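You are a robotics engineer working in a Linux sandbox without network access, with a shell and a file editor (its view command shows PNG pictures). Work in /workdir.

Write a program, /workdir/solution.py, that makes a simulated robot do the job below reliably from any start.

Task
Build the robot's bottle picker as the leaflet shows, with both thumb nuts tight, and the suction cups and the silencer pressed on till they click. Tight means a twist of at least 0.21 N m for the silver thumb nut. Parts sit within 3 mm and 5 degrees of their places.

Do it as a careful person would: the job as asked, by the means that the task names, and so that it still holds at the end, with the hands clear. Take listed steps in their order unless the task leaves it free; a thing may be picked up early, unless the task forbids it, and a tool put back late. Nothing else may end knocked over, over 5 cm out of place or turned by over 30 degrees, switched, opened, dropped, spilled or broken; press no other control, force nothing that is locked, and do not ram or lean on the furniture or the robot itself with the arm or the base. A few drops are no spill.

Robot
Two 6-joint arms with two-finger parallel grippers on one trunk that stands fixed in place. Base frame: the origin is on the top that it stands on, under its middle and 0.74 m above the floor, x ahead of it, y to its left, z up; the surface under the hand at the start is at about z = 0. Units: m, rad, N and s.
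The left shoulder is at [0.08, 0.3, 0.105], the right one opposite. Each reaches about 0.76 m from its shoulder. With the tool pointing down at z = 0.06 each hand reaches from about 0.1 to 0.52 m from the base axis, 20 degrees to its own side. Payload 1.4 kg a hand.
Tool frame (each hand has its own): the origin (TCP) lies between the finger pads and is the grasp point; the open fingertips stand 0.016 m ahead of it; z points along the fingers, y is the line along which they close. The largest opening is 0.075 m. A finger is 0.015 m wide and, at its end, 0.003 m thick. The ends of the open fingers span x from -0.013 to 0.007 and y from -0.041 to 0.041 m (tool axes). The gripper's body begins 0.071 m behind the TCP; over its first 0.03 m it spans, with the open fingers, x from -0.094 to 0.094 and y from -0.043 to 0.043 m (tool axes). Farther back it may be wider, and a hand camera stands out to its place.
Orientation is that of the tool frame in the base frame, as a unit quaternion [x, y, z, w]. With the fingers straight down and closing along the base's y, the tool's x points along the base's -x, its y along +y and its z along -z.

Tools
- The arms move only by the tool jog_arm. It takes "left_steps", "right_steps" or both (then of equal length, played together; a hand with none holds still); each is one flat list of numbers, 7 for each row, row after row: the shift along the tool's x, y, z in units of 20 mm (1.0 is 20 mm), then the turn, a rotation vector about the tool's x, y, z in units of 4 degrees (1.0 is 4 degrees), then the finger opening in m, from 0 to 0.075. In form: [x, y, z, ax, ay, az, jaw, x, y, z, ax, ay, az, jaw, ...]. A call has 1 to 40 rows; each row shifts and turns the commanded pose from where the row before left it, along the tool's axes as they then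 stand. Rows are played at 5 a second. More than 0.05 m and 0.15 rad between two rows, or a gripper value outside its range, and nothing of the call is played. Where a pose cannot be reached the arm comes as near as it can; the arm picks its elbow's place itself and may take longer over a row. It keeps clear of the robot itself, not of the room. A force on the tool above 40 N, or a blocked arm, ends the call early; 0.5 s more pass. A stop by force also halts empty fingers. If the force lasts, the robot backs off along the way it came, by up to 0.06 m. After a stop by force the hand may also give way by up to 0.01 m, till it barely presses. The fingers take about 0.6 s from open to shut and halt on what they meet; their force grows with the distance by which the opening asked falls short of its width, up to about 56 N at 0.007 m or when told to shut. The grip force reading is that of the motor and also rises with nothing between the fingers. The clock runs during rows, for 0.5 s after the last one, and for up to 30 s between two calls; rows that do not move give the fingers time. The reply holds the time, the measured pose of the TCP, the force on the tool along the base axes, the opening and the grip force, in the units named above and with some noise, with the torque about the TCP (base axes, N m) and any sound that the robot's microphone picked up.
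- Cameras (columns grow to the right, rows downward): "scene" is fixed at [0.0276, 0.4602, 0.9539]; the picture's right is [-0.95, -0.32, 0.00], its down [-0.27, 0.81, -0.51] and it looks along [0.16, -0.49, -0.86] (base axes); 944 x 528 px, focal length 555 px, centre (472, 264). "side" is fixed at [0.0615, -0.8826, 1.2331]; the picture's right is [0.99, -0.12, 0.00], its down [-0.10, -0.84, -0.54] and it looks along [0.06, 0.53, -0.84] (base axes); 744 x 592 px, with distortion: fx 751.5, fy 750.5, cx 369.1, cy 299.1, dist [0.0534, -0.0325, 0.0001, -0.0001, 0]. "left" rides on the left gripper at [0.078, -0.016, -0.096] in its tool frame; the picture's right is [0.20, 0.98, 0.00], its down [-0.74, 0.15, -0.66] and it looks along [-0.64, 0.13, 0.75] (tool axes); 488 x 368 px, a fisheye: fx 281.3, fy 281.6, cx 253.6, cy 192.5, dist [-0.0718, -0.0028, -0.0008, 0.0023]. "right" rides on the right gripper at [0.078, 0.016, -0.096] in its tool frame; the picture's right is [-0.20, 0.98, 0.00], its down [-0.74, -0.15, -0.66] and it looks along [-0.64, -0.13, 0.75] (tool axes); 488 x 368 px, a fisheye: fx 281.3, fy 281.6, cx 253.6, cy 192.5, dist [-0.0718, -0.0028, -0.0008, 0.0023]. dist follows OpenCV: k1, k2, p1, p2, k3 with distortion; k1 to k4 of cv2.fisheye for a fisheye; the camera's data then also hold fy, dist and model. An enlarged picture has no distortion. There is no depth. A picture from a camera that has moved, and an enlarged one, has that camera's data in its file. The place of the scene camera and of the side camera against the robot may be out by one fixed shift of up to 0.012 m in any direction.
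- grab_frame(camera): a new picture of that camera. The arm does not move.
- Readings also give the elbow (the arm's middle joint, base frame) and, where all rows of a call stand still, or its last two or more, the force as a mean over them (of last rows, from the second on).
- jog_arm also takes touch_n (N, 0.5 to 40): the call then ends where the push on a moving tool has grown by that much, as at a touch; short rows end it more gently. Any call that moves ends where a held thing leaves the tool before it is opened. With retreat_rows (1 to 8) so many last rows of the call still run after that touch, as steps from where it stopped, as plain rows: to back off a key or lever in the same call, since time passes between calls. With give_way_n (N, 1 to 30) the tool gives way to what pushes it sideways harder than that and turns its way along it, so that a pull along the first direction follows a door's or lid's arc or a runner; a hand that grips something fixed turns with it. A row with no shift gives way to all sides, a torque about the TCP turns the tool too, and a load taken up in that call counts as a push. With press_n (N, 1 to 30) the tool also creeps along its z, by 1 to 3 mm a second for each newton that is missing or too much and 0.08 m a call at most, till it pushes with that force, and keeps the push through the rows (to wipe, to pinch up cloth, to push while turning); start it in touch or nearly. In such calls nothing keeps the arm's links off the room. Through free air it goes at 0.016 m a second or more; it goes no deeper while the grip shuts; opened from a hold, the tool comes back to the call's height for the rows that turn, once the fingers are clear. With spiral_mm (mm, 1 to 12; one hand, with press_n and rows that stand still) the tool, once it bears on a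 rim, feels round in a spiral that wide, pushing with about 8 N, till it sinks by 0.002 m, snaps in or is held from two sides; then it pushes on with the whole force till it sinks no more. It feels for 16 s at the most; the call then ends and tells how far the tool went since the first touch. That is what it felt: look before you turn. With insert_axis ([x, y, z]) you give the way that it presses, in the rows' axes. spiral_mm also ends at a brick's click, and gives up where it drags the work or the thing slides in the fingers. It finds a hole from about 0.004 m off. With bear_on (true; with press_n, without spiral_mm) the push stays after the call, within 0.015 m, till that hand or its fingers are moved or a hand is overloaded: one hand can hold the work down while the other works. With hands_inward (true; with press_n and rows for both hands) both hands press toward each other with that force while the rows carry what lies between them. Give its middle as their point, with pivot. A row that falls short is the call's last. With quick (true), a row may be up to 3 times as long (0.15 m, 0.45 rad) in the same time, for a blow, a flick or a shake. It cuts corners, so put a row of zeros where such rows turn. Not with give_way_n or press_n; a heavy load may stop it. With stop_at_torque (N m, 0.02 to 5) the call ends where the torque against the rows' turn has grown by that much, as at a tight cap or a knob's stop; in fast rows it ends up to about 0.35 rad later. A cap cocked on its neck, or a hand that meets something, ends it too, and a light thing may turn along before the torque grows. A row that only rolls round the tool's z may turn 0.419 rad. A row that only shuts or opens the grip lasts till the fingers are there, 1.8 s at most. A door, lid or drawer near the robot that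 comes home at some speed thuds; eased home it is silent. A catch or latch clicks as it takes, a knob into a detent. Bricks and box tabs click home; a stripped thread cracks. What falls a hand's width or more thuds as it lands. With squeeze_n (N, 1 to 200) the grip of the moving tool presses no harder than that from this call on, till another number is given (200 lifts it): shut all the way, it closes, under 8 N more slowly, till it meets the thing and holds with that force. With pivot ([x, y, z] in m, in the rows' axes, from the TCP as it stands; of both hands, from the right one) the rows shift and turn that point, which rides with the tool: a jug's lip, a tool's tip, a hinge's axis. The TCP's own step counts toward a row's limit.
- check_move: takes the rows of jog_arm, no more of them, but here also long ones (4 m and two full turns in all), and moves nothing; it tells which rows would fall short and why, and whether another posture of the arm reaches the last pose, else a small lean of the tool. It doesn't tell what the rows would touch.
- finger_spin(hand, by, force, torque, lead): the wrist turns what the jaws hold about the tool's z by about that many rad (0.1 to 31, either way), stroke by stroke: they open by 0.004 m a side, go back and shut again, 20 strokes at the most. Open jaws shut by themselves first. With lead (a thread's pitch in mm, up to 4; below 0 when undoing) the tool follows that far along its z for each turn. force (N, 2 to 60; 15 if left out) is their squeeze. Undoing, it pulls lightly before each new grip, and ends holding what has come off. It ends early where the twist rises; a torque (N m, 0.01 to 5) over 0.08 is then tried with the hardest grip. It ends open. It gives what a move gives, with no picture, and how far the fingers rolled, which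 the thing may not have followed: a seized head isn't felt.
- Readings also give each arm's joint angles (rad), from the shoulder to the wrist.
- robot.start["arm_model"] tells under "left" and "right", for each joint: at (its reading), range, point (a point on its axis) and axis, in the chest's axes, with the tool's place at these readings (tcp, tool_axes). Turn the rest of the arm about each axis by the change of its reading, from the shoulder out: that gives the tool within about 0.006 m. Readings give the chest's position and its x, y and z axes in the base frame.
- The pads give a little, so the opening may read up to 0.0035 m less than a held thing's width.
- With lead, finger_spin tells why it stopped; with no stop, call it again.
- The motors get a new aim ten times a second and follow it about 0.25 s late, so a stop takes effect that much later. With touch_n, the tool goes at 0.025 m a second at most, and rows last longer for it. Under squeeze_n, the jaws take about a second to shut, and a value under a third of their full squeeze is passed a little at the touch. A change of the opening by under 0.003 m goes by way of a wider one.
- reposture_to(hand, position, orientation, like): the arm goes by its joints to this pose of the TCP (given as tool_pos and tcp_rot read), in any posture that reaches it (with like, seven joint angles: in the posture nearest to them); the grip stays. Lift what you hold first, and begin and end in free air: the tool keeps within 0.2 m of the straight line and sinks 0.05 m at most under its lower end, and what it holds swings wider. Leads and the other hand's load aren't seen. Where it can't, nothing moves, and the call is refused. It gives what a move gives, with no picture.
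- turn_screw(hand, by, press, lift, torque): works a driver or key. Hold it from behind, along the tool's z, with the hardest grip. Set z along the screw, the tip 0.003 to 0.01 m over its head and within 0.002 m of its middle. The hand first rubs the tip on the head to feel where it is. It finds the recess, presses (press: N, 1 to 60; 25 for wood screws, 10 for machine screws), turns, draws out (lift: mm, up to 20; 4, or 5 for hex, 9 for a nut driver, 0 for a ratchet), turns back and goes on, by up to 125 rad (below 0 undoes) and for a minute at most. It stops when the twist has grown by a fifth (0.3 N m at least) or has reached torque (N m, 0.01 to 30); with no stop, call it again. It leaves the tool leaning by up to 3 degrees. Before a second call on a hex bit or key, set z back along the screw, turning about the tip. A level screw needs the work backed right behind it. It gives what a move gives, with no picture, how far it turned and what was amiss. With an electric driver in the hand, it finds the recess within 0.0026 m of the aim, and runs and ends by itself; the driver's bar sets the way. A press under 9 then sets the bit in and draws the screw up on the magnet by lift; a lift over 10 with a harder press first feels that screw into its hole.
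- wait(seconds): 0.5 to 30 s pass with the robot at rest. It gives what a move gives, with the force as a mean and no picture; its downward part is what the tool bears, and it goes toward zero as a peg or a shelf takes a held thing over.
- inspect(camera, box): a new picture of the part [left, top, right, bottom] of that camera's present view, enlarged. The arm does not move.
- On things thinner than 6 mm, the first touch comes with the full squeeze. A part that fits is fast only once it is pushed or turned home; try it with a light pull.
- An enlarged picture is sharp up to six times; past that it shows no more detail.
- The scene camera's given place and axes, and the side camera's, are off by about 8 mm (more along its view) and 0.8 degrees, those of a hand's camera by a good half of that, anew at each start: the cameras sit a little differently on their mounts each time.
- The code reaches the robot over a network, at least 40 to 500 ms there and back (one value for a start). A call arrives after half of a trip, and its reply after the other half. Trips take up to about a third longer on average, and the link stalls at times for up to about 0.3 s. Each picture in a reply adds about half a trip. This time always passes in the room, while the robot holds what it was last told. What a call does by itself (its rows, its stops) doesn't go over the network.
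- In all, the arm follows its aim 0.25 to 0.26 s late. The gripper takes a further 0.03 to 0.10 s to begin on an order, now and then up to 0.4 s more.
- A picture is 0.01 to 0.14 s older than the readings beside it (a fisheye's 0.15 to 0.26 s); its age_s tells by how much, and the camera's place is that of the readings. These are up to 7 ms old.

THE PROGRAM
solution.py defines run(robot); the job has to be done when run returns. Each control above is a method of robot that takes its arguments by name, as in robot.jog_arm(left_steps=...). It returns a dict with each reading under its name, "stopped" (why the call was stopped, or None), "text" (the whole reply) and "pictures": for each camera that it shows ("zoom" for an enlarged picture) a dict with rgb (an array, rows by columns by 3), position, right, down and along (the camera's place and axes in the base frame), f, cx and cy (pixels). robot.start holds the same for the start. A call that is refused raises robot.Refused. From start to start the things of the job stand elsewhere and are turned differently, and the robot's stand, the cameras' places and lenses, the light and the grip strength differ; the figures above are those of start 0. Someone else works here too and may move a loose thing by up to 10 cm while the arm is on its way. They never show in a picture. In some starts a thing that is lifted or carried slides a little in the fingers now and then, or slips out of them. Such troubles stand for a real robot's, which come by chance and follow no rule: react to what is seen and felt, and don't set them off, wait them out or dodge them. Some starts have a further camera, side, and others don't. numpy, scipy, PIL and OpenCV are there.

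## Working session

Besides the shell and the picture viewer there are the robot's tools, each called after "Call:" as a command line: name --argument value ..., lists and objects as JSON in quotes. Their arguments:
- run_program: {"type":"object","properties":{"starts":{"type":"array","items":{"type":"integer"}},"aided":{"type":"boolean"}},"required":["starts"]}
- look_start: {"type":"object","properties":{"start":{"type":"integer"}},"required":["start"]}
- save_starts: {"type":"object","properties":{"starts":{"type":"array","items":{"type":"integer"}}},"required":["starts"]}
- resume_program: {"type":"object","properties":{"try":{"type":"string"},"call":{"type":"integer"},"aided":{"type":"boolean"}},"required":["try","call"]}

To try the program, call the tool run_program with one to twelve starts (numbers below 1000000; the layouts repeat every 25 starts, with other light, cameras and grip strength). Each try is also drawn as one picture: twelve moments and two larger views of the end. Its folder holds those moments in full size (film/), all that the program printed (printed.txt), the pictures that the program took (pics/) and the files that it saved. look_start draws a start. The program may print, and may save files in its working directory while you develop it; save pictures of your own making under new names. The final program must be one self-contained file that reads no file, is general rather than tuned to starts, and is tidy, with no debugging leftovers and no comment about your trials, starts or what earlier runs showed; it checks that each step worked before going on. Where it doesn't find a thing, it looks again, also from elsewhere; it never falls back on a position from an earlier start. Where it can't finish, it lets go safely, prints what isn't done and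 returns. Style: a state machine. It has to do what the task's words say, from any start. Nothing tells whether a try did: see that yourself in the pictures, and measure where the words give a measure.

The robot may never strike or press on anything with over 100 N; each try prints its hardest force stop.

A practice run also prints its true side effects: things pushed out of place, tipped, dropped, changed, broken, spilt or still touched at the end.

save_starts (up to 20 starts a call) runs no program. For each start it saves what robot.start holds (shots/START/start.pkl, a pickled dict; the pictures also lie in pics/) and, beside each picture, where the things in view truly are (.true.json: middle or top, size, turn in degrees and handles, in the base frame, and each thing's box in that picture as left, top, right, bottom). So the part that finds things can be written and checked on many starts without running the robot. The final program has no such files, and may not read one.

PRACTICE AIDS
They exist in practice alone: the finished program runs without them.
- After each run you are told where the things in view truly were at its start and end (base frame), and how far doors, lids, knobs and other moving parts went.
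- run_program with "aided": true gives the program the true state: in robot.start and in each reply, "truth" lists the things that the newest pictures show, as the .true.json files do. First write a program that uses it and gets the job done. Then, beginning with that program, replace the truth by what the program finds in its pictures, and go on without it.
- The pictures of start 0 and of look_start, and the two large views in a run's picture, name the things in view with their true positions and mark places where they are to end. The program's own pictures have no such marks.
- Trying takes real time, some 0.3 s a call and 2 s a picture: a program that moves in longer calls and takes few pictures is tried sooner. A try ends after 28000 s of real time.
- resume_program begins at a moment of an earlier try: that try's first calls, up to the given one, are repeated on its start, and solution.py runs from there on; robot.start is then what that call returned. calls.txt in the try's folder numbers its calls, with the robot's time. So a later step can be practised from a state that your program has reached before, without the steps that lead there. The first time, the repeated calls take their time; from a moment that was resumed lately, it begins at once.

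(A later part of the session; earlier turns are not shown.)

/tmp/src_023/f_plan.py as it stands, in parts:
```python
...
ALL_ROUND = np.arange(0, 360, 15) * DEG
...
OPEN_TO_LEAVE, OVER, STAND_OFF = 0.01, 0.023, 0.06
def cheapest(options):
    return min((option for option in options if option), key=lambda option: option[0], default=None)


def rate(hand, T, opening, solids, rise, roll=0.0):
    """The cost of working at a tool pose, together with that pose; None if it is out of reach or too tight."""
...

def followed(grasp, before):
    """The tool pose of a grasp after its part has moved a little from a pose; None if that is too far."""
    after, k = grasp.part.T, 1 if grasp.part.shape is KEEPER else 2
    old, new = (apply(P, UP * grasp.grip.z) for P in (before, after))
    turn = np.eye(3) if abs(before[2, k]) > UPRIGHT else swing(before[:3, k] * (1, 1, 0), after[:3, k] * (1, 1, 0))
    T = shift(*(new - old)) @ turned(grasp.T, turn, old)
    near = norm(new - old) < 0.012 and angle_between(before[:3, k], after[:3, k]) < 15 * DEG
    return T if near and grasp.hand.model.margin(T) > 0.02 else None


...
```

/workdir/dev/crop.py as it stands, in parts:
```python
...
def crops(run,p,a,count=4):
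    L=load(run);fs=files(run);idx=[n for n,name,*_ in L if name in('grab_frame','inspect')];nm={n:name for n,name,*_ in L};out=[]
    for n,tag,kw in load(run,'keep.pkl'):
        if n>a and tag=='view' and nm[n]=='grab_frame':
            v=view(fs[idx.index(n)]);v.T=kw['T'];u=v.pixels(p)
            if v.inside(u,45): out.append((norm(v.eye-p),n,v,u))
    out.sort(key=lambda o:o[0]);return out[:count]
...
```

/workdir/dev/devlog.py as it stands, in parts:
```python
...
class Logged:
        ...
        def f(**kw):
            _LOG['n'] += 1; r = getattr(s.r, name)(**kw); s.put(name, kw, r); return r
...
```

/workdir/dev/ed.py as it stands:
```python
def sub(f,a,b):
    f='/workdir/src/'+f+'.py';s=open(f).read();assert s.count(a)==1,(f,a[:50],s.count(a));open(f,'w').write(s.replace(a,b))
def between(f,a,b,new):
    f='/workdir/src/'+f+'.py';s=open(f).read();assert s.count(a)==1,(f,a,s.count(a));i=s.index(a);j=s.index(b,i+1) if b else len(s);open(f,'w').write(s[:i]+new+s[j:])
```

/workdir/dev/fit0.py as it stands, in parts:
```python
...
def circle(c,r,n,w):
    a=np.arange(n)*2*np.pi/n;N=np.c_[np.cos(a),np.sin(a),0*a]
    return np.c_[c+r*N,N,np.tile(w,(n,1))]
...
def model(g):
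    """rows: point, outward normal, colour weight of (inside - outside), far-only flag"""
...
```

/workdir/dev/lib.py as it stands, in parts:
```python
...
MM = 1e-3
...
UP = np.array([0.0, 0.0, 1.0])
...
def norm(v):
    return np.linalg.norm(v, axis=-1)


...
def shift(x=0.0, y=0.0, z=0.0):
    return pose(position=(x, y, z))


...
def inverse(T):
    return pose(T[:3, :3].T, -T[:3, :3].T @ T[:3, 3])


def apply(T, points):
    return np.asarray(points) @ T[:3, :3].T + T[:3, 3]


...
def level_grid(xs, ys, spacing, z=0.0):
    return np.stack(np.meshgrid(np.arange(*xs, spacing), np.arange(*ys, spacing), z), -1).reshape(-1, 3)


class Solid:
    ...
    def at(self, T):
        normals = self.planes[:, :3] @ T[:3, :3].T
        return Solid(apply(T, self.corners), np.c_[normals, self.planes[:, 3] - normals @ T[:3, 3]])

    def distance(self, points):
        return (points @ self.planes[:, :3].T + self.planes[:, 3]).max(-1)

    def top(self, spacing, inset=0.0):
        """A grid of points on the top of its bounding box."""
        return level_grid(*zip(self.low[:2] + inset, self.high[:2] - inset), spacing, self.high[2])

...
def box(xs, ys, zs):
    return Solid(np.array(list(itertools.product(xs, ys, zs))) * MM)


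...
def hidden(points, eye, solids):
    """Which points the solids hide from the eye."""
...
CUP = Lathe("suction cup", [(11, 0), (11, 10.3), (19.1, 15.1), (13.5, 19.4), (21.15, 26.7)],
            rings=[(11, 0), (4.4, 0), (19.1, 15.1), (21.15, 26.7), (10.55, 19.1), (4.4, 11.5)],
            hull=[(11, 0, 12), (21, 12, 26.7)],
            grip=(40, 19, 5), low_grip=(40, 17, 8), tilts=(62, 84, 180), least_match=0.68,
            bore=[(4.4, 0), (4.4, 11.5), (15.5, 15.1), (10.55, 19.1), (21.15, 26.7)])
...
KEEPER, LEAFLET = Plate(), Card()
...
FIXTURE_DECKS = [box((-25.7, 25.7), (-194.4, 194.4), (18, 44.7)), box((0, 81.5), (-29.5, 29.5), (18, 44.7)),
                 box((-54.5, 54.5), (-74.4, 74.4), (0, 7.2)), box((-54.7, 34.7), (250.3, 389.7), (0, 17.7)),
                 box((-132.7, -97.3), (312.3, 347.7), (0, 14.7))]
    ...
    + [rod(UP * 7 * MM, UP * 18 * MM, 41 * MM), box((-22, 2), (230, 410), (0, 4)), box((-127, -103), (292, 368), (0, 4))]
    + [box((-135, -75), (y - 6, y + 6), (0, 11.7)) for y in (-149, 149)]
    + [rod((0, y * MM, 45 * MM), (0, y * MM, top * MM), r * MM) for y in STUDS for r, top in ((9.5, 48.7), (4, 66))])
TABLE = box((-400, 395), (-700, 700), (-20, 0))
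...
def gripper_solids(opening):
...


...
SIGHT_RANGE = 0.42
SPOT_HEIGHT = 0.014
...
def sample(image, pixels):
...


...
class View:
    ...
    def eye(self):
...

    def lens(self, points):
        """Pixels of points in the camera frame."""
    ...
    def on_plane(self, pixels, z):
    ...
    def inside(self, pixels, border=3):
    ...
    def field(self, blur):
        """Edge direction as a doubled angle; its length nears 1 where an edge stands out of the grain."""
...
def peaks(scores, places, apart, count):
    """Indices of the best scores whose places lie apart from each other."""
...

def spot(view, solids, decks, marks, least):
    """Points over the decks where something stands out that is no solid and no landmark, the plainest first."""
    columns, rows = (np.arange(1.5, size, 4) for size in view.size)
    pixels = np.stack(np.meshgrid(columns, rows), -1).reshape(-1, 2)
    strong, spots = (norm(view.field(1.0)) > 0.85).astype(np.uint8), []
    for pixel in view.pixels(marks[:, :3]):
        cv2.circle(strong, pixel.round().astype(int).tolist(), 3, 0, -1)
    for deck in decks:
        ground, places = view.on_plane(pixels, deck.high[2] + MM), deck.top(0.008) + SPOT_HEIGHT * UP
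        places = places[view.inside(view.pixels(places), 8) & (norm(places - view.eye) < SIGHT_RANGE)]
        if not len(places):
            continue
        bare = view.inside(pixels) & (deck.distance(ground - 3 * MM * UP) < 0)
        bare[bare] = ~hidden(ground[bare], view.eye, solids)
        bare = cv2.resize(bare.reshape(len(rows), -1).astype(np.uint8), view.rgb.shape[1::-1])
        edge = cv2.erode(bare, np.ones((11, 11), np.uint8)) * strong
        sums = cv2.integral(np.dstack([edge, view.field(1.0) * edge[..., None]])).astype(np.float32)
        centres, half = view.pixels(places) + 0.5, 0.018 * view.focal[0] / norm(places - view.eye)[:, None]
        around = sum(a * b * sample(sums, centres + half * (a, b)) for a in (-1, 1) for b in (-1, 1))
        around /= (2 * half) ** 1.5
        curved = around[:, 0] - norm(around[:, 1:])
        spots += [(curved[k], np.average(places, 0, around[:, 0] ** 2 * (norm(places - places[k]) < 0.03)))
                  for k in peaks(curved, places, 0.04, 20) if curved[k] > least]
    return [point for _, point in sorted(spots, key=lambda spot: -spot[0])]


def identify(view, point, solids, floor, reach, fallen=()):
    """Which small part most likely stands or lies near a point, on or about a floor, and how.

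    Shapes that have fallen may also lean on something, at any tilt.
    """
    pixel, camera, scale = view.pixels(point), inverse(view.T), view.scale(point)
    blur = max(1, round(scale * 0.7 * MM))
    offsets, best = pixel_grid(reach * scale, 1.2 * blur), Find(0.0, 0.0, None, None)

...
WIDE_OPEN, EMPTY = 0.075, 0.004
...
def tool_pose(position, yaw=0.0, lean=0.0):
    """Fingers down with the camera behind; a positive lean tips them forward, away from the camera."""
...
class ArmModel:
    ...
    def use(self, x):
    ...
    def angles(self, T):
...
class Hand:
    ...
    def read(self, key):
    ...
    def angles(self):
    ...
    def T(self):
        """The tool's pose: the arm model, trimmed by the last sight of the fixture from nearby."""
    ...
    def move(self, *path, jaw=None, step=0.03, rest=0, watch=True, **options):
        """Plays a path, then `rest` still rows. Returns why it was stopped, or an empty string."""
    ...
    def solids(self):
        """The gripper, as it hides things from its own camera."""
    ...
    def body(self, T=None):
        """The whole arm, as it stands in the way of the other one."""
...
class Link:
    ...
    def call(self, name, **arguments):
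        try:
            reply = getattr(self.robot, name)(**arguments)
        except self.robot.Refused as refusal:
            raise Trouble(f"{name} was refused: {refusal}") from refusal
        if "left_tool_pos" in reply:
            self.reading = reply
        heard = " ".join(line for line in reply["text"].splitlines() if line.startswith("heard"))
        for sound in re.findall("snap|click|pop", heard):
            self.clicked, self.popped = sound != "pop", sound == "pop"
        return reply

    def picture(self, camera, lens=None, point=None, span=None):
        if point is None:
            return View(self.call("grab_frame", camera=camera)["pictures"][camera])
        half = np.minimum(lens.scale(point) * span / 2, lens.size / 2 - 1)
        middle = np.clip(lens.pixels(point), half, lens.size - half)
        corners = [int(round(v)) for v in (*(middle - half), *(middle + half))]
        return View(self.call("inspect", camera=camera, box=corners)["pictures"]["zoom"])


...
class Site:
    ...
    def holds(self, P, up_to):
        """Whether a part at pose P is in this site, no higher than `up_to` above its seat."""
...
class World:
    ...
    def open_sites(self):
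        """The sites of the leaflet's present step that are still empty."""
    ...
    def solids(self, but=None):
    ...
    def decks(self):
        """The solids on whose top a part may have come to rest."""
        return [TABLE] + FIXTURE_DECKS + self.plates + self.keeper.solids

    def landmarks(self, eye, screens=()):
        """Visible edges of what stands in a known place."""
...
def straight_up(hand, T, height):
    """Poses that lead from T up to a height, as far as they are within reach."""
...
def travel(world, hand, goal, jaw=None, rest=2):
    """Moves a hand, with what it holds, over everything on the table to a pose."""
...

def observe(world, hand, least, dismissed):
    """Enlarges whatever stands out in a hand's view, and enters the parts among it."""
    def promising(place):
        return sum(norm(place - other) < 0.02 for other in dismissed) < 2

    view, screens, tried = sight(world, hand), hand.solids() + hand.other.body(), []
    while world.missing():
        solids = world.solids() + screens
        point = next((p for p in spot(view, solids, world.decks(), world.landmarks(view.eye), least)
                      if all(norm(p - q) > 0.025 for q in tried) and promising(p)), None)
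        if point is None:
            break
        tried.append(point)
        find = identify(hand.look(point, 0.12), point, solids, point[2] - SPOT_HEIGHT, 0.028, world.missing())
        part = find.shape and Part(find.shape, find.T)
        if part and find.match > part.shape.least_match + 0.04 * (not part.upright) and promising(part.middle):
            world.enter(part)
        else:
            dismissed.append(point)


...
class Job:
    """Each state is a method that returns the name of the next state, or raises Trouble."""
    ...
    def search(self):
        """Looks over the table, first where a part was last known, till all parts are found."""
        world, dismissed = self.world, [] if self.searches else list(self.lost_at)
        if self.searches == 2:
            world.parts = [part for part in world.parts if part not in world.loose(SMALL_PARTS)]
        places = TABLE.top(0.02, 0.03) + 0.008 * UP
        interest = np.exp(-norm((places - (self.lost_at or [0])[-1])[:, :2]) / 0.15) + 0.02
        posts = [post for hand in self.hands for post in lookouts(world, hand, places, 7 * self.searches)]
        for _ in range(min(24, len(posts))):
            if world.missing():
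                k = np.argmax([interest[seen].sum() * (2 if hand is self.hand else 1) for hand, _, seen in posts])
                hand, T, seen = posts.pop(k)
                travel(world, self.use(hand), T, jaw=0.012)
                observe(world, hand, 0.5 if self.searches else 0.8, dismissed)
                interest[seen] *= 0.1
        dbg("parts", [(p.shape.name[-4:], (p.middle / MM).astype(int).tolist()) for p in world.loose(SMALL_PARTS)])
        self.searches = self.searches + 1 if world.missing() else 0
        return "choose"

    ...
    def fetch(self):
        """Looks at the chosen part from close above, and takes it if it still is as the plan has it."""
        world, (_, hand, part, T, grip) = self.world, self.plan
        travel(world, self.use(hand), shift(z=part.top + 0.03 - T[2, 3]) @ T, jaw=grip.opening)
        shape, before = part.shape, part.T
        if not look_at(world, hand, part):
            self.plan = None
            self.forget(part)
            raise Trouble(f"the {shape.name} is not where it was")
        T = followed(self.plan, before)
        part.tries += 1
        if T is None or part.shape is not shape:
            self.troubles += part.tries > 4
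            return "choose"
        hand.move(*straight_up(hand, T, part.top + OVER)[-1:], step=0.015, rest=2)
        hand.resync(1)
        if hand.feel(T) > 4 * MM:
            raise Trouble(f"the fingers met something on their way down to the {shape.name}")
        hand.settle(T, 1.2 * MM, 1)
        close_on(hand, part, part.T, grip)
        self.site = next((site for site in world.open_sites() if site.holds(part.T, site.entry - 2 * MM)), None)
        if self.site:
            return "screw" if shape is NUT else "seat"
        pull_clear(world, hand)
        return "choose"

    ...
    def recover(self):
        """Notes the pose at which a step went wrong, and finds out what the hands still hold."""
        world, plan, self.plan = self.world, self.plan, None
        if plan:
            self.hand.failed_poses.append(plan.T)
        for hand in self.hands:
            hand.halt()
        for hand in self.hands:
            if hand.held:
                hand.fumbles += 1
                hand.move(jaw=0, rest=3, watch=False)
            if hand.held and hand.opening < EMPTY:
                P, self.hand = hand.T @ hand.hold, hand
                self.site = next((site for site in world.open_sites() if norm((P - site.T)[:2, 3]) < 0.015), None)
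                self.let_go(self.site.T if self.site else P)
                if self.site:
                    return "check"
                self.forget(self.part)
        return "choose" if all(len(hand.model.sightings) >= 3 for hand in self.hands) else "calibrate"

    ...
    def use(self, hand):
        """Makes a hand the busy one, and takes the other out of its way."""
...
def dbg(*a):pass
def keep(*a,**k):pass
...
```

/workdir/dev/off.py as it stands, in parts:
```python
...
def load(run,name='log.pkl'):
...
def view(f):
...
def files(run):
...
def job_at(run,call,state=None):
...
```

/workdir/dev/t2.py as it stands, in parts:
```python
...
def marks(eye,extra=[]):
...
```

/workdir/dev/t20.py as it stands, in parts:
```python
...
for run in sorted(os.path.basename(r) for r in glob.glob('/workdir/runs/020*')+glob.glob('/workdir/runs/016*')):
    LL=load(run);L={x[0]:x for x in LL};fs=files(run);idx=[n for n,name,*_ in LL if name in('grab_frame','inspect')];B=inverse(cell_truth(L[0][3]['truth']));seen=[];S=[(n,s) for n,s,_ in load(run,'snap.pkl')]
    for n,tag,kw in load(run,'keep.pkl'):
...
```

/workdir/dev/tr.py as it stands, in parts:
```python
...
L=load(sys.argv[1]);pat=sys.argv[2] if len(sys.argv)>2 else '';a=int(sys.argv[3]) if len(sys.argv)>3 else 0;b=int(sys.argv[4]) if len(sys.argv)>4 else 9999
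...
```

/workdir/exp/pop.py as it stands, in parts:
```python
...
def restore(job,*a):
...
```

View /workdir/pics/m1.png

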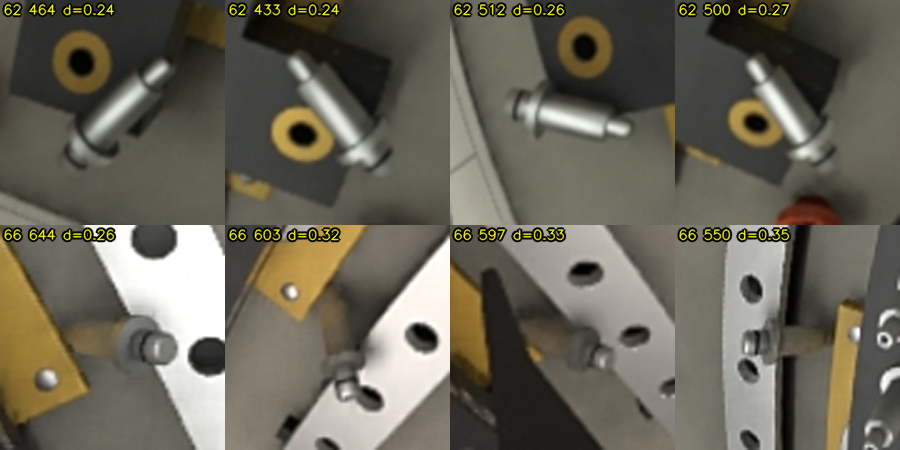

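```bash
cd /workdir; cat > /tmp/e.py <<'E'
exec(open('/workdir/dev/ed.py').read())
between('c_vision','def spot(','def identify(','''def bare_top(view, deck, solids, inset):
    """The mask of the pixels that show a deck's top, less a rim of `inset` pixels."""
    columns, rows = (np.arange(1.5, size, 4) for size in view.size)
    pixels = np.stack(np.meshgrid(columns, rows), -1).reshape(-1, 2)
    ground = view.on_plane(pixels, deck.high[2] + MM)
    bare = view.inside(pixels) & (deck.distance(ground - 3 * MM * UP) < 0)
    bare[bare] = ~hidden(ground[bare], view.eye, solids)
    bare = cv2.resize(bare.reshape(len(rows), -1).astype(np.uint8), view.rgb.shape[1::-1])
    return cv2.erode(bare, np.ones((2 * inset + 1,) * 2, np.uint8))


def spot(view, solids, decks, marks, thorough):
    """Points over the decks where something stands out that is no solid and no landmark, the plainest first.

    A thorough look also takes in what is faint, and what lies across the border of two decks.
    """
    strong, spots = (norm(view.field(1.0)) > 0.85).astype(np.uint8), []
    for pixel in view.pixels(marks[:, :3]):
        cv2.circle(strong, pixel.round().astype(int).tolist(), 3, 0, -1)
    masks = [bare_top(view, deck, solids, 3 if thorough else 5) for deck in decks]
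    for deck, mask in zip(decks, masks):
        places = deck.top(0.008) + SPOT_HEIGHT * UP
        places = places[view.inside(view.pixels(places), 8) & (norm(places - view.eye) < SIGHT_RANGE)]
        if not len(places) or not mask.any():
            continue
        edge = strong * np.maximum(mask, np.float32(0.8 * thorough) * np.max(masks, 0))
        sums = cv2.integral(np.dstack([edge, view.field(1.0) * edge[..., None]])).astype(np.float32)
        centres, half = view.pixels(places) + 0.5, 0.018 * view.focal[0] / norm(places - view.eye)[:, None]
        around = sum(a * b * sample(sums, centres + half * (a, b)) for a in (-1, 1) for b in (-1, 1))
        around /= (2 * half) ** 1.5
        curved = around[:, 0] - norm(around[:, 1:])
        spots += [(curved[k], np.average(places, 0, around[:, 0] ** 2 * (norm(places - places[k]) < 0.03)))
                  for k in peaks(curved, places, 0.04, 20) if curved[k] > (0.5 if thorough else 0.8)]
    keep("spots", spots=spots)
    return [point for _, point in sorted(spots, key=lambda spot: -spot[0])]


''')
sub('e_world','def observe(world, hand, least, dismissed):','def observe(world, hand, thorough, dismissed):')
sub('e_world','world.landmarks(view.eye), least)','world.landmarks(view.eye), thorough)')
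sub('g_job','0.5 if self.searches else 0.8','self.searches > 0')
sub('e_world','''        return [TABLE] + FIXTURE_DECKS + self.plates + self.keeper.solids''','''        cups = [part.solids[-1] for part in self.parts if part.shape is CUP and part.state == "fitted"]
        return [TABLE] + FIXTURE_DECKS + self.plates + self.keeper.solids + cups''')
sub('g_job','site.holds(part.T, site.entry - 2 * MM)','site.holds(part.T, site.entry + MM)')
E
python3 /tmp/e.py; python3 dev/build.py lib; grep -c "def identify" src/c_vision.py; cat > dev/spots.py <<'E'
"""spots.py run x y z from: replays the thorough spot() on the logged whole views"""
from off import *
import lib
run,p,a=sys.argv[1],np.array([float(x) for x in sys.argv[2:5]])*MM,int(sys.argv[5])
LL=load(run);L={x[0]:x for x in LL};fs=files(run);idx=[n for n,name,*_ in LL if name in('grab_frame','inspect')];S=[(n,s) for n,s,_ in load(run,'snap.pkl')]
n0=[n for n,s in S if n>=a and s=='search'][0];j=job_at(run,n0,'search');got=[];hits=[];false=[];nv=0
lib.keep=lambda tag,**kw: got.append(kw['spots']) if tag=='spots' else 0
for n,tag,kw in load(run,'keep.pkl'):
    if n>n0 and tag=='view' and L[n][1]=='grab_frame' and nv<24:
        nv+=1;j.link.reading=[d for k,_,_,d,*_ in LL if k<=n and 'left_tool_pos' in d][-1]
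        h=[h for h in j.hands if h.name==L[n][2]['camera']][0];v=view(fs[idx.index(n)]);v.T=kw['T'];h.trim=np.eye(4);h.trim=v.T@inverse(h.T@h.model.mount)
        lib.spot(v,j.world.solids()+h.solids()+h.other.body(),j.world.decks(),j.world.landmarks(v.eye),True)
        for s,q in got[-1]:
            (hits if norm(q-p)<.028 else false).append((n,round(float(s),1),(q/MM).round().astype(int).tolist()))
print(run,'hits',hits);print('false',len(false),'in',nv,'views; distinct',len(peaks([f[1] for f in false],np.array([f[2] for f in false]),20,999)))
E
cd dev; python3 spots.py 024_start62 70 21 55 380; python3 spots.py 024_start66 -76 55 21 512; grep -E "TROUBLE" ../runs/024_start70/dbg.txt | tail -1;  python3 tr.py 024_start70 "suction" 400 | grep -E " 11[0-9]\.\]" | tail -2
```

```text
1
024_start62 hits [(390, 1.0, [68, 14, 59]), (433, 1.0, [71, 17, 59])]
false 50 in 24 views; distinct 29
024_start66 hits [(518, 0.5, [-58, 50, 14]), (526, 0.7, [-75, 54, 14]), (528, 0.6, [-79, 80, 14]), (546, 1.0, [-75, 64, 14]), (546, 0.5, [-50, 62, 21]), (550, 1.0, [-78, 63, 14]), (550, 0.5, [-51, 62, 21]), (557, 1.2, [-87, 44, 14]), (557, 0.9, [-99, 56, 34])]
false 56 in 24 views; distinct 37
[668] TROUBLE the suction cup slipped out of the left hand
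618 jog_arm suction cup [ -2. -73. 113.] 1
668 jog_arm suction cup [ 10. -17. 118.] 0
```

```bash
cd /workdir; cat > /tmp/e.py <<'E'
exec(open('/workdir/dev/ed.py').read())
sub('f_plan','''def followed(grasp, before):''','''def viewpoint(world, hand, part, over, opening):
    """The pose from which to look at a part: the one `over` it, unless much of the part is hidden from there."""
    solids, points = world.solids(part), apply(part.T, part.shape.points)

    def unseen(T, fingers=()):
        lens, lens.T = hand.lens, T @ hand.model.mount
        screens = solids + [solid.at(T) for solid in fingers]
        return np.mean(hidden(points, lens.eye, screens) | ~lens.inside(lens.pixels(points), 40))

    if part.shape is KEEPER or unseen(over) < 0.3:
        return over
    options = [(12 * unseen(over), over)]
    for yaw, aside in itertools.product(ALL_ROUND, level_grid((-0.045, 0.05), (-0.045, 0.05), 0.045)):
        rated = rate(hand, tool_pose(np.r_[part.middle[:2], part.top + 0.05] + aside, yaw), opening, solids, 0)
        if rated:
            options.append((2 * rated[0] + 12 * unseen(rated[1], gripper_solids(opening)), rated[1]))
    return cheapest(options)[1]


def followed(grasp, before):''')
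sub('g_job','''        travel(world, self.use(hand), shift(z=part.top + 0.03 - T[2, 3]) @ T, jaw=grip.opening)
''','''        over = shift(z=part.top + 0.03 - T[2, 3]) @ T
        post = viewpoint(world, hand, part, over, grip.opening)
        travel(world, self.use(hand), post, jaw=grip.opening)
''')
sub('g_job','''        hand.move(*straight_up(hand, T, part.top + OVER)[-1:], step=0.015, rest=2)
''','''        if post is not over:
            dbg("looked from aside", post[:3, 3] / MM, hand.model.angles(post))
            travel(world, hand, shift(z=part.top + 0.03 - T[2, 3]) @ T)
        hand.move(*straight_up(hand, T, part.top + OVER)[-1:], step=0.015, rest=2)
''')
E
python3 /tmp/e.py; sed -i 's/        lens, lens.T = hand.lens, T @ hand.model.mount/        lens = hand.lens\n        lens.T = T @ hand.model.mount/' src/f_plan.py; python3 dev/build.py lib; cd dev; python3 spots.py 024_start70 10 -17 118 668; grep -E "TROUBLE" ../runs/024_start68/dbg.txt | sed -n 4,7p; python3 tr.py 024_start68 keeper | tail -2; python3 - <<'E'
from off import *
run='024_start68';L=load(run);fs=files(run);idx=[(n,kw['camera']) for n,name,kw,*_ in L if name in('grab_frame','inspect')]
k=[i for i,(n,c) in enumerate(idx) if c=='scene'];print([idx[i][0] for i in k[:4]])
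v=view(fs[k[1]]);Image.fromarray(v.rgb[130:400,120:520]).resize((720,486)).save('/workdir/pics/m1.png')
E
```

```text
024_start70 hits [(696, 0.9, [14, -15, 118]), (698, 0.8, [9, -35, 118]), (698, 0.6, [-11, -23, 118]), (712, 0.7, [16, -30, 118]), (714, 0.5, [1, -23, 118])]
false 64 in 24 views; distinct 34
[334] TROUBLE the keeper plate slipped out of the left hand
[347] TROUBLE the keeper plate slipped out of the left hand
[355] TROUBLE no hand can take the keeper plate as it lies
[358] TROUBLE no hand can take the keeper plate as it lies
346 jog_arm keeper plate [-104.   -2.   16.] 0
347 jog_arm keeper plate [-47.   7.  56.] 53
[341, 354, 355, 358]
```

View /workdir/pics/m1.png

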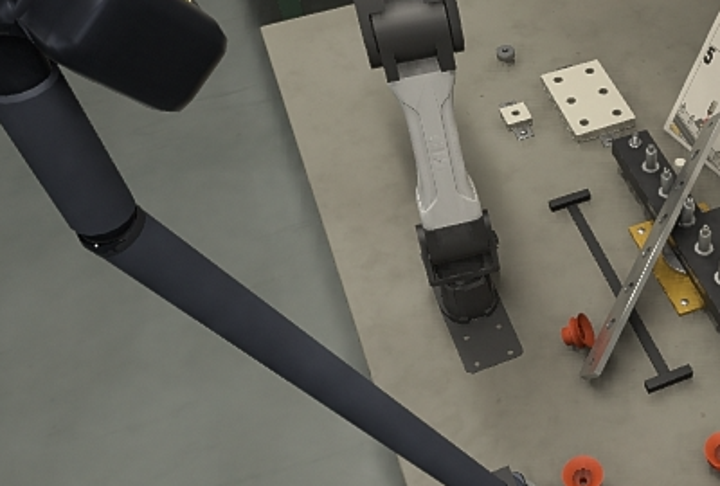

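```bash
cd /workdir; cat > /tmp/e.py <<'E'
exec(open('/workdir/dev/ed.py').read())
sub('g_job','''        """Notes the pose at which a step went wrong, and finds out what the hands still hold."""
        world, plan, self.plan = self.world, self.plan, None
        if plan:
''','''        """Notes the pose at which a step went wrong, unless by a slip, and finds out what the hands still hold."""
        world, plan, self.plan = self.world, self.plan, None
        if plan and not (self.hand.held and self.hand.opening < EMPTY):
''')
sub('b_shapes','''    + [box((-135, -75), (y - 6, y + 6), (0, 11.7)) for y in (-149, 149)]''','''    + [box((-135, -75), (y - 6, y + 6), (0, 11.7)) for y in (-149, 149)] + [box((-112, -98), (-149, 149), (0, 2))]''')
E
python3 /tmp/e.py; grep -n -i "resume" dev/build.py dev/devlog.py | cut -c1-260; for s in 62 64 66 70 71; do echo -n "$s: "; grep -E "TROUBLE" runs/024_start$s/dbg.txt | cut -c1-38 | sed 's/TROUBLE the//' | tr '\n' ';' | cut -c1-520; echo; done
```

```text
dev/build.py:12:    for r in [x[7:].split(':') for x in a if x.startswith('resume=')]:
62: [104]  cup stem slipped out;[149]  cup stem slipped out;[173]  cup stem slipped out;[188]  cup stem slipped out;[218]  cup stem slipped out;[293]  cup stem is not wher;

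64: [76]  cup stem slipped out ;[190]  fingers met somethin;[195]  cup stem is not wher;[207]  cup stem is not wher;[338]  cup stem is not wher;[408]  left hand did not ge;[418]  cup stem is not wher;[485]  cup stem is not wher;[551]  cup stem is not wher;[620]  cup stem is not wher;[687]  cup stem is not wher;[752]  cup stem is not wher;[818]  cup stem is not wher;[884]  cup stem is not wher;[954]  cup stem is not wher;[1018]  cup stem is not whe;[1086]  cup stem is not whe;[1152]  cup stem is not whe;[1220]  cup stem

66: [68]  cup stem slipped out ;[81]  cup stem at y = 125 m;[92]  cup stem slipped out ;[102]  cup stem at y = 75 m;[123]  cup stem slipped out;[133]  cup stem at y = 25 m;[215]  cup stem slipped out;[297]  cup stem slipped out;

70: [77]  cup stem slipped out ;[158]  cup stem slipped out;[168]  cup stem at y = -125;[198]  cup stem slipped out;[445]  suction cup slipped ;[455]  suction cup at y = 7;[542]  suction cup slipped ;[556]  suction cup slipped ;[587]  suction cup slipped ;[632]  fingers met somethin;[642]  suction cup slipped ;[668]  suction cup slipped ;

71: [76]  cup stem slipped out ;[95]  cup stem slipped out ;[105]  cup stem at y = -25 ;[144]  cup stem slipped out;[167]  cup stem slipped out;[177]  cup stem at y = 125 ;[195]  cup stem slipped out;[259]  cup stem slipped out;[295]  cup stem slipped out;[325]  cup stem slipped out;[335]  cup stem at y = -125;[371]  fingers met somethin;[373] TROUBLE no hand can take the cup;[401]  right hand did not g;[403] TROUBLE no hand can take the cup;[494]  right hand did not g;[499]  cup stem is not wher;[683]  cup stem is not
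```

```bash
cd /workdir; cat dev/build.py | cut -c1-250; grep -A12 "def restore" dev/devlog.py | cut -c1-200; for a in "62 379" "64 183" "66 511" "70 672" "71 364"; do set -- $a; grep "STATE choose" runs/024_start$1/dbg.txt | awk -v c=$2 -v s=$1 '{n=substr($1,2)+0; if (n>=c-8 && n<=c+8) printf "%s:%s ", s, $0} END{print ""}'; done
```

```text
"""build.py [files...]: core + harness + experiment files;  build.py dev: whole program with harness;  build.py final"""
import sys,glob,re,ast
src=sorted(glob.glob('/workdir/src/*.py'));a=sys.argv[1:]
text='\n\n'.join(open(f).read() for f in src)
if a==['final']:
    lines=text.split('\n');drop=set()
    for n in ast.walk(ast.parse(text)):
        if isinstance(n,ast.Expr) and isinstance(n.value,ast.Call) and getattr(n.value.func,'id','') in('dbg','keep','snapshot'):drop|=set(range(n.lineno-1,n.end_lineno))
    out='\n'.join(l for i,l in enumerate(lines) if i not in drop)
else:
    out=text+open('/workdir/dev/devlog.py').read()+''.join('\n'+open('/workdir/'+f).read() for f in a if f.endswith('.py'))+'\n_run=run\ndef run(robot): _run(Logged(robot))\n'
    for r in [x[7:].split(':') for x in a if x.startswith('resume=')]:
        out+='def _run(robot):\n    job=Job(robot);n,state=restore(job,%r,%s,%r);job.run(state)\n'%(r[0],r[1],(r[2:] or [None])[0])
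open('/workdir/dev/lib.py','w').write(text+'\nnp.set_printoptions(precision=2,suppress=True,linewidth=200)\ndef dbg(*a):pass\ndef keep(*a,**k):pass\ndef snapshot(*a):pass\n')
if a!=['lib']:
    G={};code=compile(out,'solution.py','exec');exec(code,G)
    import dis,builtins
    def walk(c):
        for i in dis.get_instructions(c):
            if i.opname=='LOAD_GLOBAL' and i.argval not in G and not hasattr(builtins,i.argval): print('UNDEFINED',i.argval,'in',c.co_name)
        for k in c.co_consts:
            if hasattr(k,'co_code'): walk(k)
    walk(code);open('/workdir/solution.py','w').write(out)
def restore(job, folder, call, state=None):
    import io, zlib
    f = open('/workdir/runs/%s/snap.pkl' % folder, 'rb'); names = dict(_named(), LINK=job.link, NONE=None)
    class U(_pk.Unpickler):
        def persistent_load(s, k): return names[k]
    while True:
        n, st, data = _pk.load(f)
        if n >= call and state in (None, st):
            job.__dict__.update(U(io.BytesIO(zlib.decompress(data))).load()); return n, st
_STD = ('t:', 'left_', 'right_', 'chest', 'left joints', 'right joints', 'taken')
class Logged:
    def __init__(s, robot):
        s.r = robot; s.start = robot.start; s.Refused = robot.Refused; s.f = open('log.pkl', 'wb'); _LOG['n'] = 0; s.put('start', {}, robot.start)
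62:[372] STATE choose right 797.0 62:[382] STATE choose left 816.1 
64:[185] STATE choose left 357.8 
66:[507] STATE choose left 1268.0 66:[514] STATE choose left 1280.5 
70:[667] STATE choose left 1389.3 70:[673] STATE choose left 1402.2 
71:[356] STATE choose right 729.2 71:[366] STATE choose right 743.3 
```

```bash
cd /workdir; cat > dev/multi.py <<'E'
"""multi.py RUN:CALL ...: dev build that resumes at whichever of these 'choose' moments matches the robot's time"""
import sys,re,os
M=[]
for a in sys.argv[1:]:
    r,c=a.split(':');t=[float(l.split()[-1]) for l in open(f'/workdir/runs/{r}/dbg.txt') if l.startswith(f'[{c}] STATE choose')][0];M.append((t,r,int(c)))
open('/workdir/exp/multi.py','w').write(f'''def run(robot):
    t,r,c=min({M!r},key=lambda m:abs(m[0]-robot.start['t']))
    job=Job(robot);n,state=restore(job,r,c,'choose');job.troubles=15;dbg('RESUMED',r,c,t,robot.start['t'])
    kind=job.world.open_sites()[0].shape;job.world.sites=[s for s in job.world.sites if s.part or s.shape is kind];job.run(state)
''')
os.system('python3 /workdir/dev/build.py dev exp/multi.py')
E
python3 dev/multi.py 024_start62:382 024_start64:185 024_start66:514 024_start70:673 024_start71:366; cat exp/multi.py | cut -c1-200 | head -3; sed -n '382,384p' runs/024_start62/calls.txt | cut -c1-100
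```

```text
def run(robot):
    t,r,c=min([(816.1, '024_start62', 382), (357.8, '024_start64', 185), (1280.5, '024_start66', 514), (1402.2, '024_start70', 673), (743.3, '024_start71', 366)],key=lambda m:abs(m[0]-robot.start['t']
    job=Job(robot);n,state=restore(job,r,c,'choose');job.troubles=15;dbg('RESUMED',r,c,t,robot.start['t'])
382 816.2 s inspect
383 819.5 s jog_arm
384 819.6 s grab_frame
```

Call:
resume_program --try "024_start64" --call 185 --aided true

```text
start 64: the program ran to its end; ended at 572 s after 89 calls; force stops 1, the hardest at 42 N; side effects: none; picture: runs/025_start64/film.png
truly, at the start (base frame, m): cup stem middle [0.437, 0.588, 0.027], turned -67.0 degrees; cup stem middle [0.127, 0.164, 0.027], turned 133.0 degrees; cup stem middle [0.451, 0.345, 0.027], turned 133.0 degrees; cup stem middle [0.501, 0.319, 0.027], turned 62.0 degrees; cup stem middle [0.156, 0.39, 0.027], turned -57.0 degrees; cup stem middle [0.297, 0.343, 0.027], turned -170.0 degrees; keeper plate middle [0.229, 0.147, 0.016], turned -89.0 degrees; suction cup middle [0.513, -0.247, 0.014], turned -100.0 degrees; suction cup middle [0.197, -0.254, 0.014], turned 15.0 degrees; suction cup middle [0.119, 0.078, 0.014], turned -63.0 degrees; suction cup middle [0.441, -0.033, 0.014], turned -156.0 degrees; suction cup middle [0.117, -0.1, 0.014], turned 66.0 degrees; suction cup middle [0.408, -0.108, 0.014], turned -35.0 degrees; silver thumb nut middle [0.403, 0.285, 0.008], turned 54.0 degrees; silver thumb nut middle [0.295, -0.17, 0.008], turned 153.0 degrees; exhaust silencer middle [0.263, 0.413, 0.009], turned -33.0 degrees
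truly, at the end (base frame, m): cup stem middle [0.335, 0.275, 0.059], turned 10.0 degrees; cup stem middle [0.335, 0.075, 0.059], turned 88.0 degrees; cup stem middle [0.335, 0.175, 0.059], turned -2.0 degrees; cup stem middle [0.335, 0.125, 0.059], turned -43.0 degrees; cup stem middle [0.335, 0.226, 0.059], turned -57.0 degrees; cup stem middle [0.335, 0.025, 0.059], turned -65.0 degrees; keeper plate middle [0.229, 0.147, 0.016], turned -89.0 degrees; suction cup middle [0.513, -0.247, 0.014], turned -100.0 degrees; suction cup middle [0.197, -0.254, 0.014], turned 15.0 degrees; suction cup middle [0.119, 0.078, 0.014], turned -63.0 degrees; suction cup middle [0.441, -0.033, 0.014], turned -156.0 degrees; suction cup middle [0.117, -0.1, 0.014], turned 66.0 degrees; suction cup middle [0.408, -0.108, 0.014], turned -35.0 degrees; silver thumb nut middle [0.423, 0.293, 0.008], turned -2.0 degrees; silver thumb nut middle [0.295, -0.17, 0.008], turned 153.0 degrees; exhaust silencer middle [0.263, 0.413, 0.009], turned -33.0 degrees
fetch: the fingers met something on their way down to the cup stem
fetch: the left hand did not get the cup stem
fetch: the fingers met something on their way down to the cup stem
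The bottle picker is built.
```

```bash
cd /workdir && ls && ls runs | tail -30 && cat runs/025_start64/dbg.txt | cut -c1-220 | tail -120
```

```text
dev
exp
pics
runs
shots
solution.py
src
start0
022_start17
022_start18
022_start19
022_start20
022_start21
022_start22
022_start23
023_start37
023_start38
023_start39
023_start40
023_start41
023_start42
023_start43
023_start44
023_start45
023_start46
023_start47
023_start48
024_start62
024_start63
024_start64
024_start65
024_start66
024_start67
024_start68
024_start69
024_start70
024_start71
025_start64
[26]    >> jog_arm {'touch_n': 6} ['stops so far: 1, the hardest at 42 N', 'stopped in row 3 (left hand): the force on the tool passed its limit at 42 N (the readings are from after the stop); the commanded pose is now t
[26] feel [-1.56  0.73 39.61] [ 2.2 -1.  17. ]
[27]    >> jog_arm {'touch_n': 6} ['stops so far: 1, the hardest at 42 N', "stopped in row 2 (left hand): the force on the tool changed by as much as was asked; the commanded pose now lies on the row's line, as far along
[27] feel [-1.27  0.52 40.87] [-0.5 -1.5  3.3]
[27] TROUBLE the fingers met something on their way down to the cup stem
[27] STATE recover left 436.9
[28]    >> reposture_to {'hand': 'left', 'position': [0.3678, 0.3105, 0.0604], 'orientation': [-0.001, 0.999, -0.001, 0.032], 'like': [-0.031, 0.271, 0.0, 1.766, 1.04, 1.567, -0.03]} ['stops so far: 1, the hardest at 42 
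[29]    >> reposture_to {'hand': 'right', 'position': [0.0828, -0.5676, 0.1437], 'orientation': [0.654, 0.756, -0.028, 0.001], 'like': [-1.457, 0.119, 0.0, 1.62, 1.363, 1.611, -0.031]} ['stops so far: 1, the hardest at 4
[29] STATE choose left 438.6
[29] grasp left 6.74 [ 45.51 155.14  10.09] [-0.03  0.37  0.24 -0.67 -0.01 -0.37]
[29] STATE fetch left 438.6
[30]    >> jog_arm {} ['stops so far: 1, the hardest at 42 N']
[31]    >> jog_arm {} ['stops so far: 1, the hardest at 42 N']
[32] track cup stem 0.65 [0.08 0.18 0.05] [-0.2   0.61 -0.65]
[32] identify [ 45.51 155.14  10.09] ('cup stem', 0.65, array([ 45.32, 155.74,   9.42]), 98)
[32] looked from aside [ 90.51 200.14  73.03] [ 0.05  0.44 -0.09 -0.41 -0.01 -0.86]
[33]    >> jog_arm {} ['stops so far: 1, the hardest at 42 N']
[34]    >> jog_arm {} ['stops so far: 1, the hardest at 42 N']
[35]    >> jog_arm {'touch_n': 6} ['stops so far: 1, the hardest at 42 N']
[35] feel [ 0.89 -0.44  1.21] [ 0.4 -0.5  0.7]
[36]    >> jog_arm {} ['stops so far: 1, the hardest at 42 N']
[36] shut 12.8 [0.6 0.5 2.6]
[37]    >> jog_arm {'touch_n': 8} ['stops so far: 1, the hardest at 42 N']
[37] STATE choose left 456.4
[37] STATE lay_down left 456.4
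[38]    >> jog_arm {} ['stops so far: 1, the hardest at 42 N']
[39]    >> jog_arm {'touch_n': 4} ['stops so far: 1, the hardest at 42 N', "stopped in row 8 (left hand): the force on the tool changed by as much as was asked; the commanded pose now lies on the row's line, as far along
[39] feel [ 0.72 -0.44 10.39] [-1.5 -0.6 -0.5]
[40]    >> jog_arm {'touch_n': 4} ['stops so far: 1, the hardest at 42 N', "stopped in row 3 (left hand): the force on the tool changed by as much as was asked; the commanded pose now lies on the row's line, as far along
[40] feel [ 0.85 -0.57 10.29] [-0.6  0.3  0. ]
[41]    >> jog_arm {} ['stops so far: 1, the hardest at 42 N']
[42]    >> jog_arm {} ['stops so far: 1, the hardest at 42 N']
[42] STATE choose left 468.6
[42] grasp left 3.23 [121.   199.3   19.92] [ 0.21  0.47  0.05 -0.57 -0.01  1.6 ]
[42] STATE fetch left 468.6
[43]    >> jog_arm {} ['stops so far: 1, the hardest at 42 N']
[44]    >> jog_arm {} ['stops so far: 1, the hardest at 42 N']
[45] track cup stem 0.61 [ 0.37  0.09 -0.18] [ -3.59  10.12 -10.62]
[45] identify [121.   199.3   19.92] ('cup stem', 0.61, array([117.38, 209.5 ,   9.18]), 98)
[45] STATE choose left 472.8
[45] grasp left 3.23 [117.41 209.42   9.31] [ 0.24  0.48  0.08 -0.61 -0.01  1.57]
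[45] STATE fetch left 472.8
[46]    >> jog_arm {} ['stops so far: 1, the hardest at 42 N']
[47]    >> jog_arm {} ['stops so far: 1, the hardest at 42 N']
[48] track cup stem 0.6 [ 0.11  0.02 -0.1 ] [0.32 0.11 0.04]
[48] identify [117.41 209.42   9.31] ('cup stem', 0.6, array([117.73, 209.53,   9.35]), 98)
[49]    >> jog_arm {} ['stops so far: 1, the hardest at 42 N']
[50]    >> jog_arm {'touch_n': 6} ['stops so far: 1, the hardest at 42 N']
[50] feel [-0.09 -0.28  1.39] [-0.4 -0.5 -0.5]
[51]    >> jog_arm {} ['stops so far: 1, the hardest at 42 N']
[51] shut 20.5 [-0.6 -1.   1.5]
[51] STATE choose left 491.1
[51] STATE hand_over left 491.1
[52]    >> jog_arm {} ['stops so far: 1, the hardest at 42 N']
[53] hold cup stem [0.56 0.53] 0.56 [ 0.06 -0.63 10.37 -1.27  0.13  0.24]
[54]    >> jog_arm {} ['stops so far: 1, the hardest at 42 N']
[55] offer [-1.15 -1.14 -1.97] 0.58
[56]    >> jog_arm {} ['stops so far: 1, the hardest at 42 N']
[56] settle [-1.97 -0.06  1.49] 2.11
[57]    >> jog_arm {} ['stops so far: 1, the hardest at 42 N']
[57] settle [-0.59  0.28 -0.5 ] 0.7
[58] offer [ 0.61 -0.51  0.15] 0.64
[59]    >> jog_arm {} ['stops so far: 1, the hardest at 42 N']
[59] settle [-0.49 -0.21  0.9 ] 0.7
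[60]    >> jog_arm {} ['stops so far: 1, the hardest at 42 N']
[61]    >> jog_arm {'touch_n': 6} ['stops so far: 1, the hardest at 42 N']
[61] feel [-1.03 -1.6   1.27] [ 0.8 -0.8  0.8]
[62]    >> jog_arm {} ['stops so far: 1, the hardest at 42 N']
[62] settle [ 0.37 -0.02 -1.05] 0.64
[63]    >> jog_arm {} ['stops so far: 1, the hardest at 42 N']
[63] shut 12.5 [-0.6 -1.1 -0.5]
[64]    >> jog_arm {} ['stops so far: 1, the hardest at 42 N']
[65]    >> jog_arm {} ['stops so far: 1, the hardest at 42 N']
[65] STATE choose left 518.8
[66]    >> jog_arm {} ['stops so far: 1, the hardest at 42 N']
[66] STATE set_down right 524.2
[67]    >> jog_arm {} ['stops so far: 1, the hardest at 42 N']
[68] sight right 20 0.74 [-1.79  1.54  1.19  1.99 -0.08  1.03]
[69] sight right 186 0.75 [-0.35 -8.46  9.11  3.97  0.86  1.68]
[69] hold cup stem [0.59 0.56] 0.59 [0.56 1.09 0.03 0.94 0.15 0.01]
[70]    >> jog_arm {'touch_n': 4} ['stops so far: 1, the hardest at 42 N', "stopped in row 6 (right hand): the force on the tool changed by as much as was asked; the commanded pose now lies on the row's line, as far alon
[70] feel [-0.67  1.33  3.13] [-1.2  0.3  0. ]
[71]    >> jog_arm {'touch_n': 4} ['stops so far: 1, the hardest at 42 N', "stopped in row 2 (right hand): the force on the tool changed by as much as was asked; the commanded pose now lies on the row's line, as far alon
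[71] feel [-0.78  1.34  2.95] [ 0.1 -0.3  2.1]
[72]    >> jog_arm {} ['stops so far: 1, the hardest at 42 N']
[73]    >> jog_arm {} ['stops so far: 1, the hardest at 42 N']
[73] STATE choose right 535.7
[73] grasp left 1.17 [-201.01 -158.79   27.15] [-1.37  0.36  0.15 -0.58 -0.02  0.04]
[73] STATE fetch right 535.7
[74]    >> jog_arm {} ['stops so far: 1, the hardest at 42 N']
[75]    >> jog_arm {} ['stops so far: 1, the hardest at 42 N']
[76] track cup stem 0.68 [-0.19  0.03  0.  ] [ 4.47 -4.98 -0.17]
[76] identify [-201.01 -158.79   27.15] ('cup stem', 0.71, array([-196.55, -163.76,   27.01]), 0)
[77]    >> jog_arm {} ['stops so far: 1, the hardest at 42 N']
[78]    >> jog_arm {'touch_n': 6} ['stops so far: 1, the hardest at 42 N']
[78] feel [ 0.06 -0.97  1.34] [0.  0.  0.4]
[79]    >> jog_arm {} ['stops so far: 1, the hardest at 42 N']
[79] shut 12.4 [-1.  2.  1.]
[79] STATE choose left 553.6
[79] STATE align left 553.6
[80]    >> jog_arm {} ['stops so far: 1, the hardest at 42 N']
[81] sight left 180 0.85 [ 0.6   3.24 -1.21 -0.98 -0.52 -0.89]
[81] hold cup stem [0.82 0.79] 0.82 [-1.    0.47 -0.   -0.57  0.14  0.08]
[82]    >> jog_arm {} ['stops so far: 1, the hardest at 42 N']
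[82] settle [ 0.06 -0.29 -1.02] 0.61
[83]    >> jog_arm {} ['stops so far: 1, the hardest at 42 N']
[83] settle [ 0.16 -0.29 -1.02] 0.62
[84]    >> jog_arm {} ['stops so far: 1, the hardest at 42 N']
[84] settle [ 0.44 -0.37  0.05] 0.59
[84] STATE seat left 563.0
[85]    >> jog_arm {'touch_n': 6} ['stops so far: 1, the hardest at 42 N', "stopped in row 6 (left hand): the force on the tool changed by as much as was asked; the commanded pose now lies on the row's line, as far along
[85] feel [-0.52  0.43  0.12] [ 0.   0.6 -0.9]
[86]    >> jog_arm {} ['stops so far: 1, the hardest at 42 N']
[87]    >> jog_arm {} ['stops so far: 1, the hardest at 42 N']
[87] STATE check left 567.9
[88] sight left 167 0.92 [ 1.41  2.   -1.5  -0.68 -0.02 -0.48]
[88] check cup stem at y = 125 mm 0.9 [ 0.25 -2.94 -0.   -0.21 -0.09  0.41]
[88] STATE choose left 567.9
[88] STATE finish left 567.9
[89]    >> jog_arm {} ['stops so far: 1, the hardest at 42 N']
```

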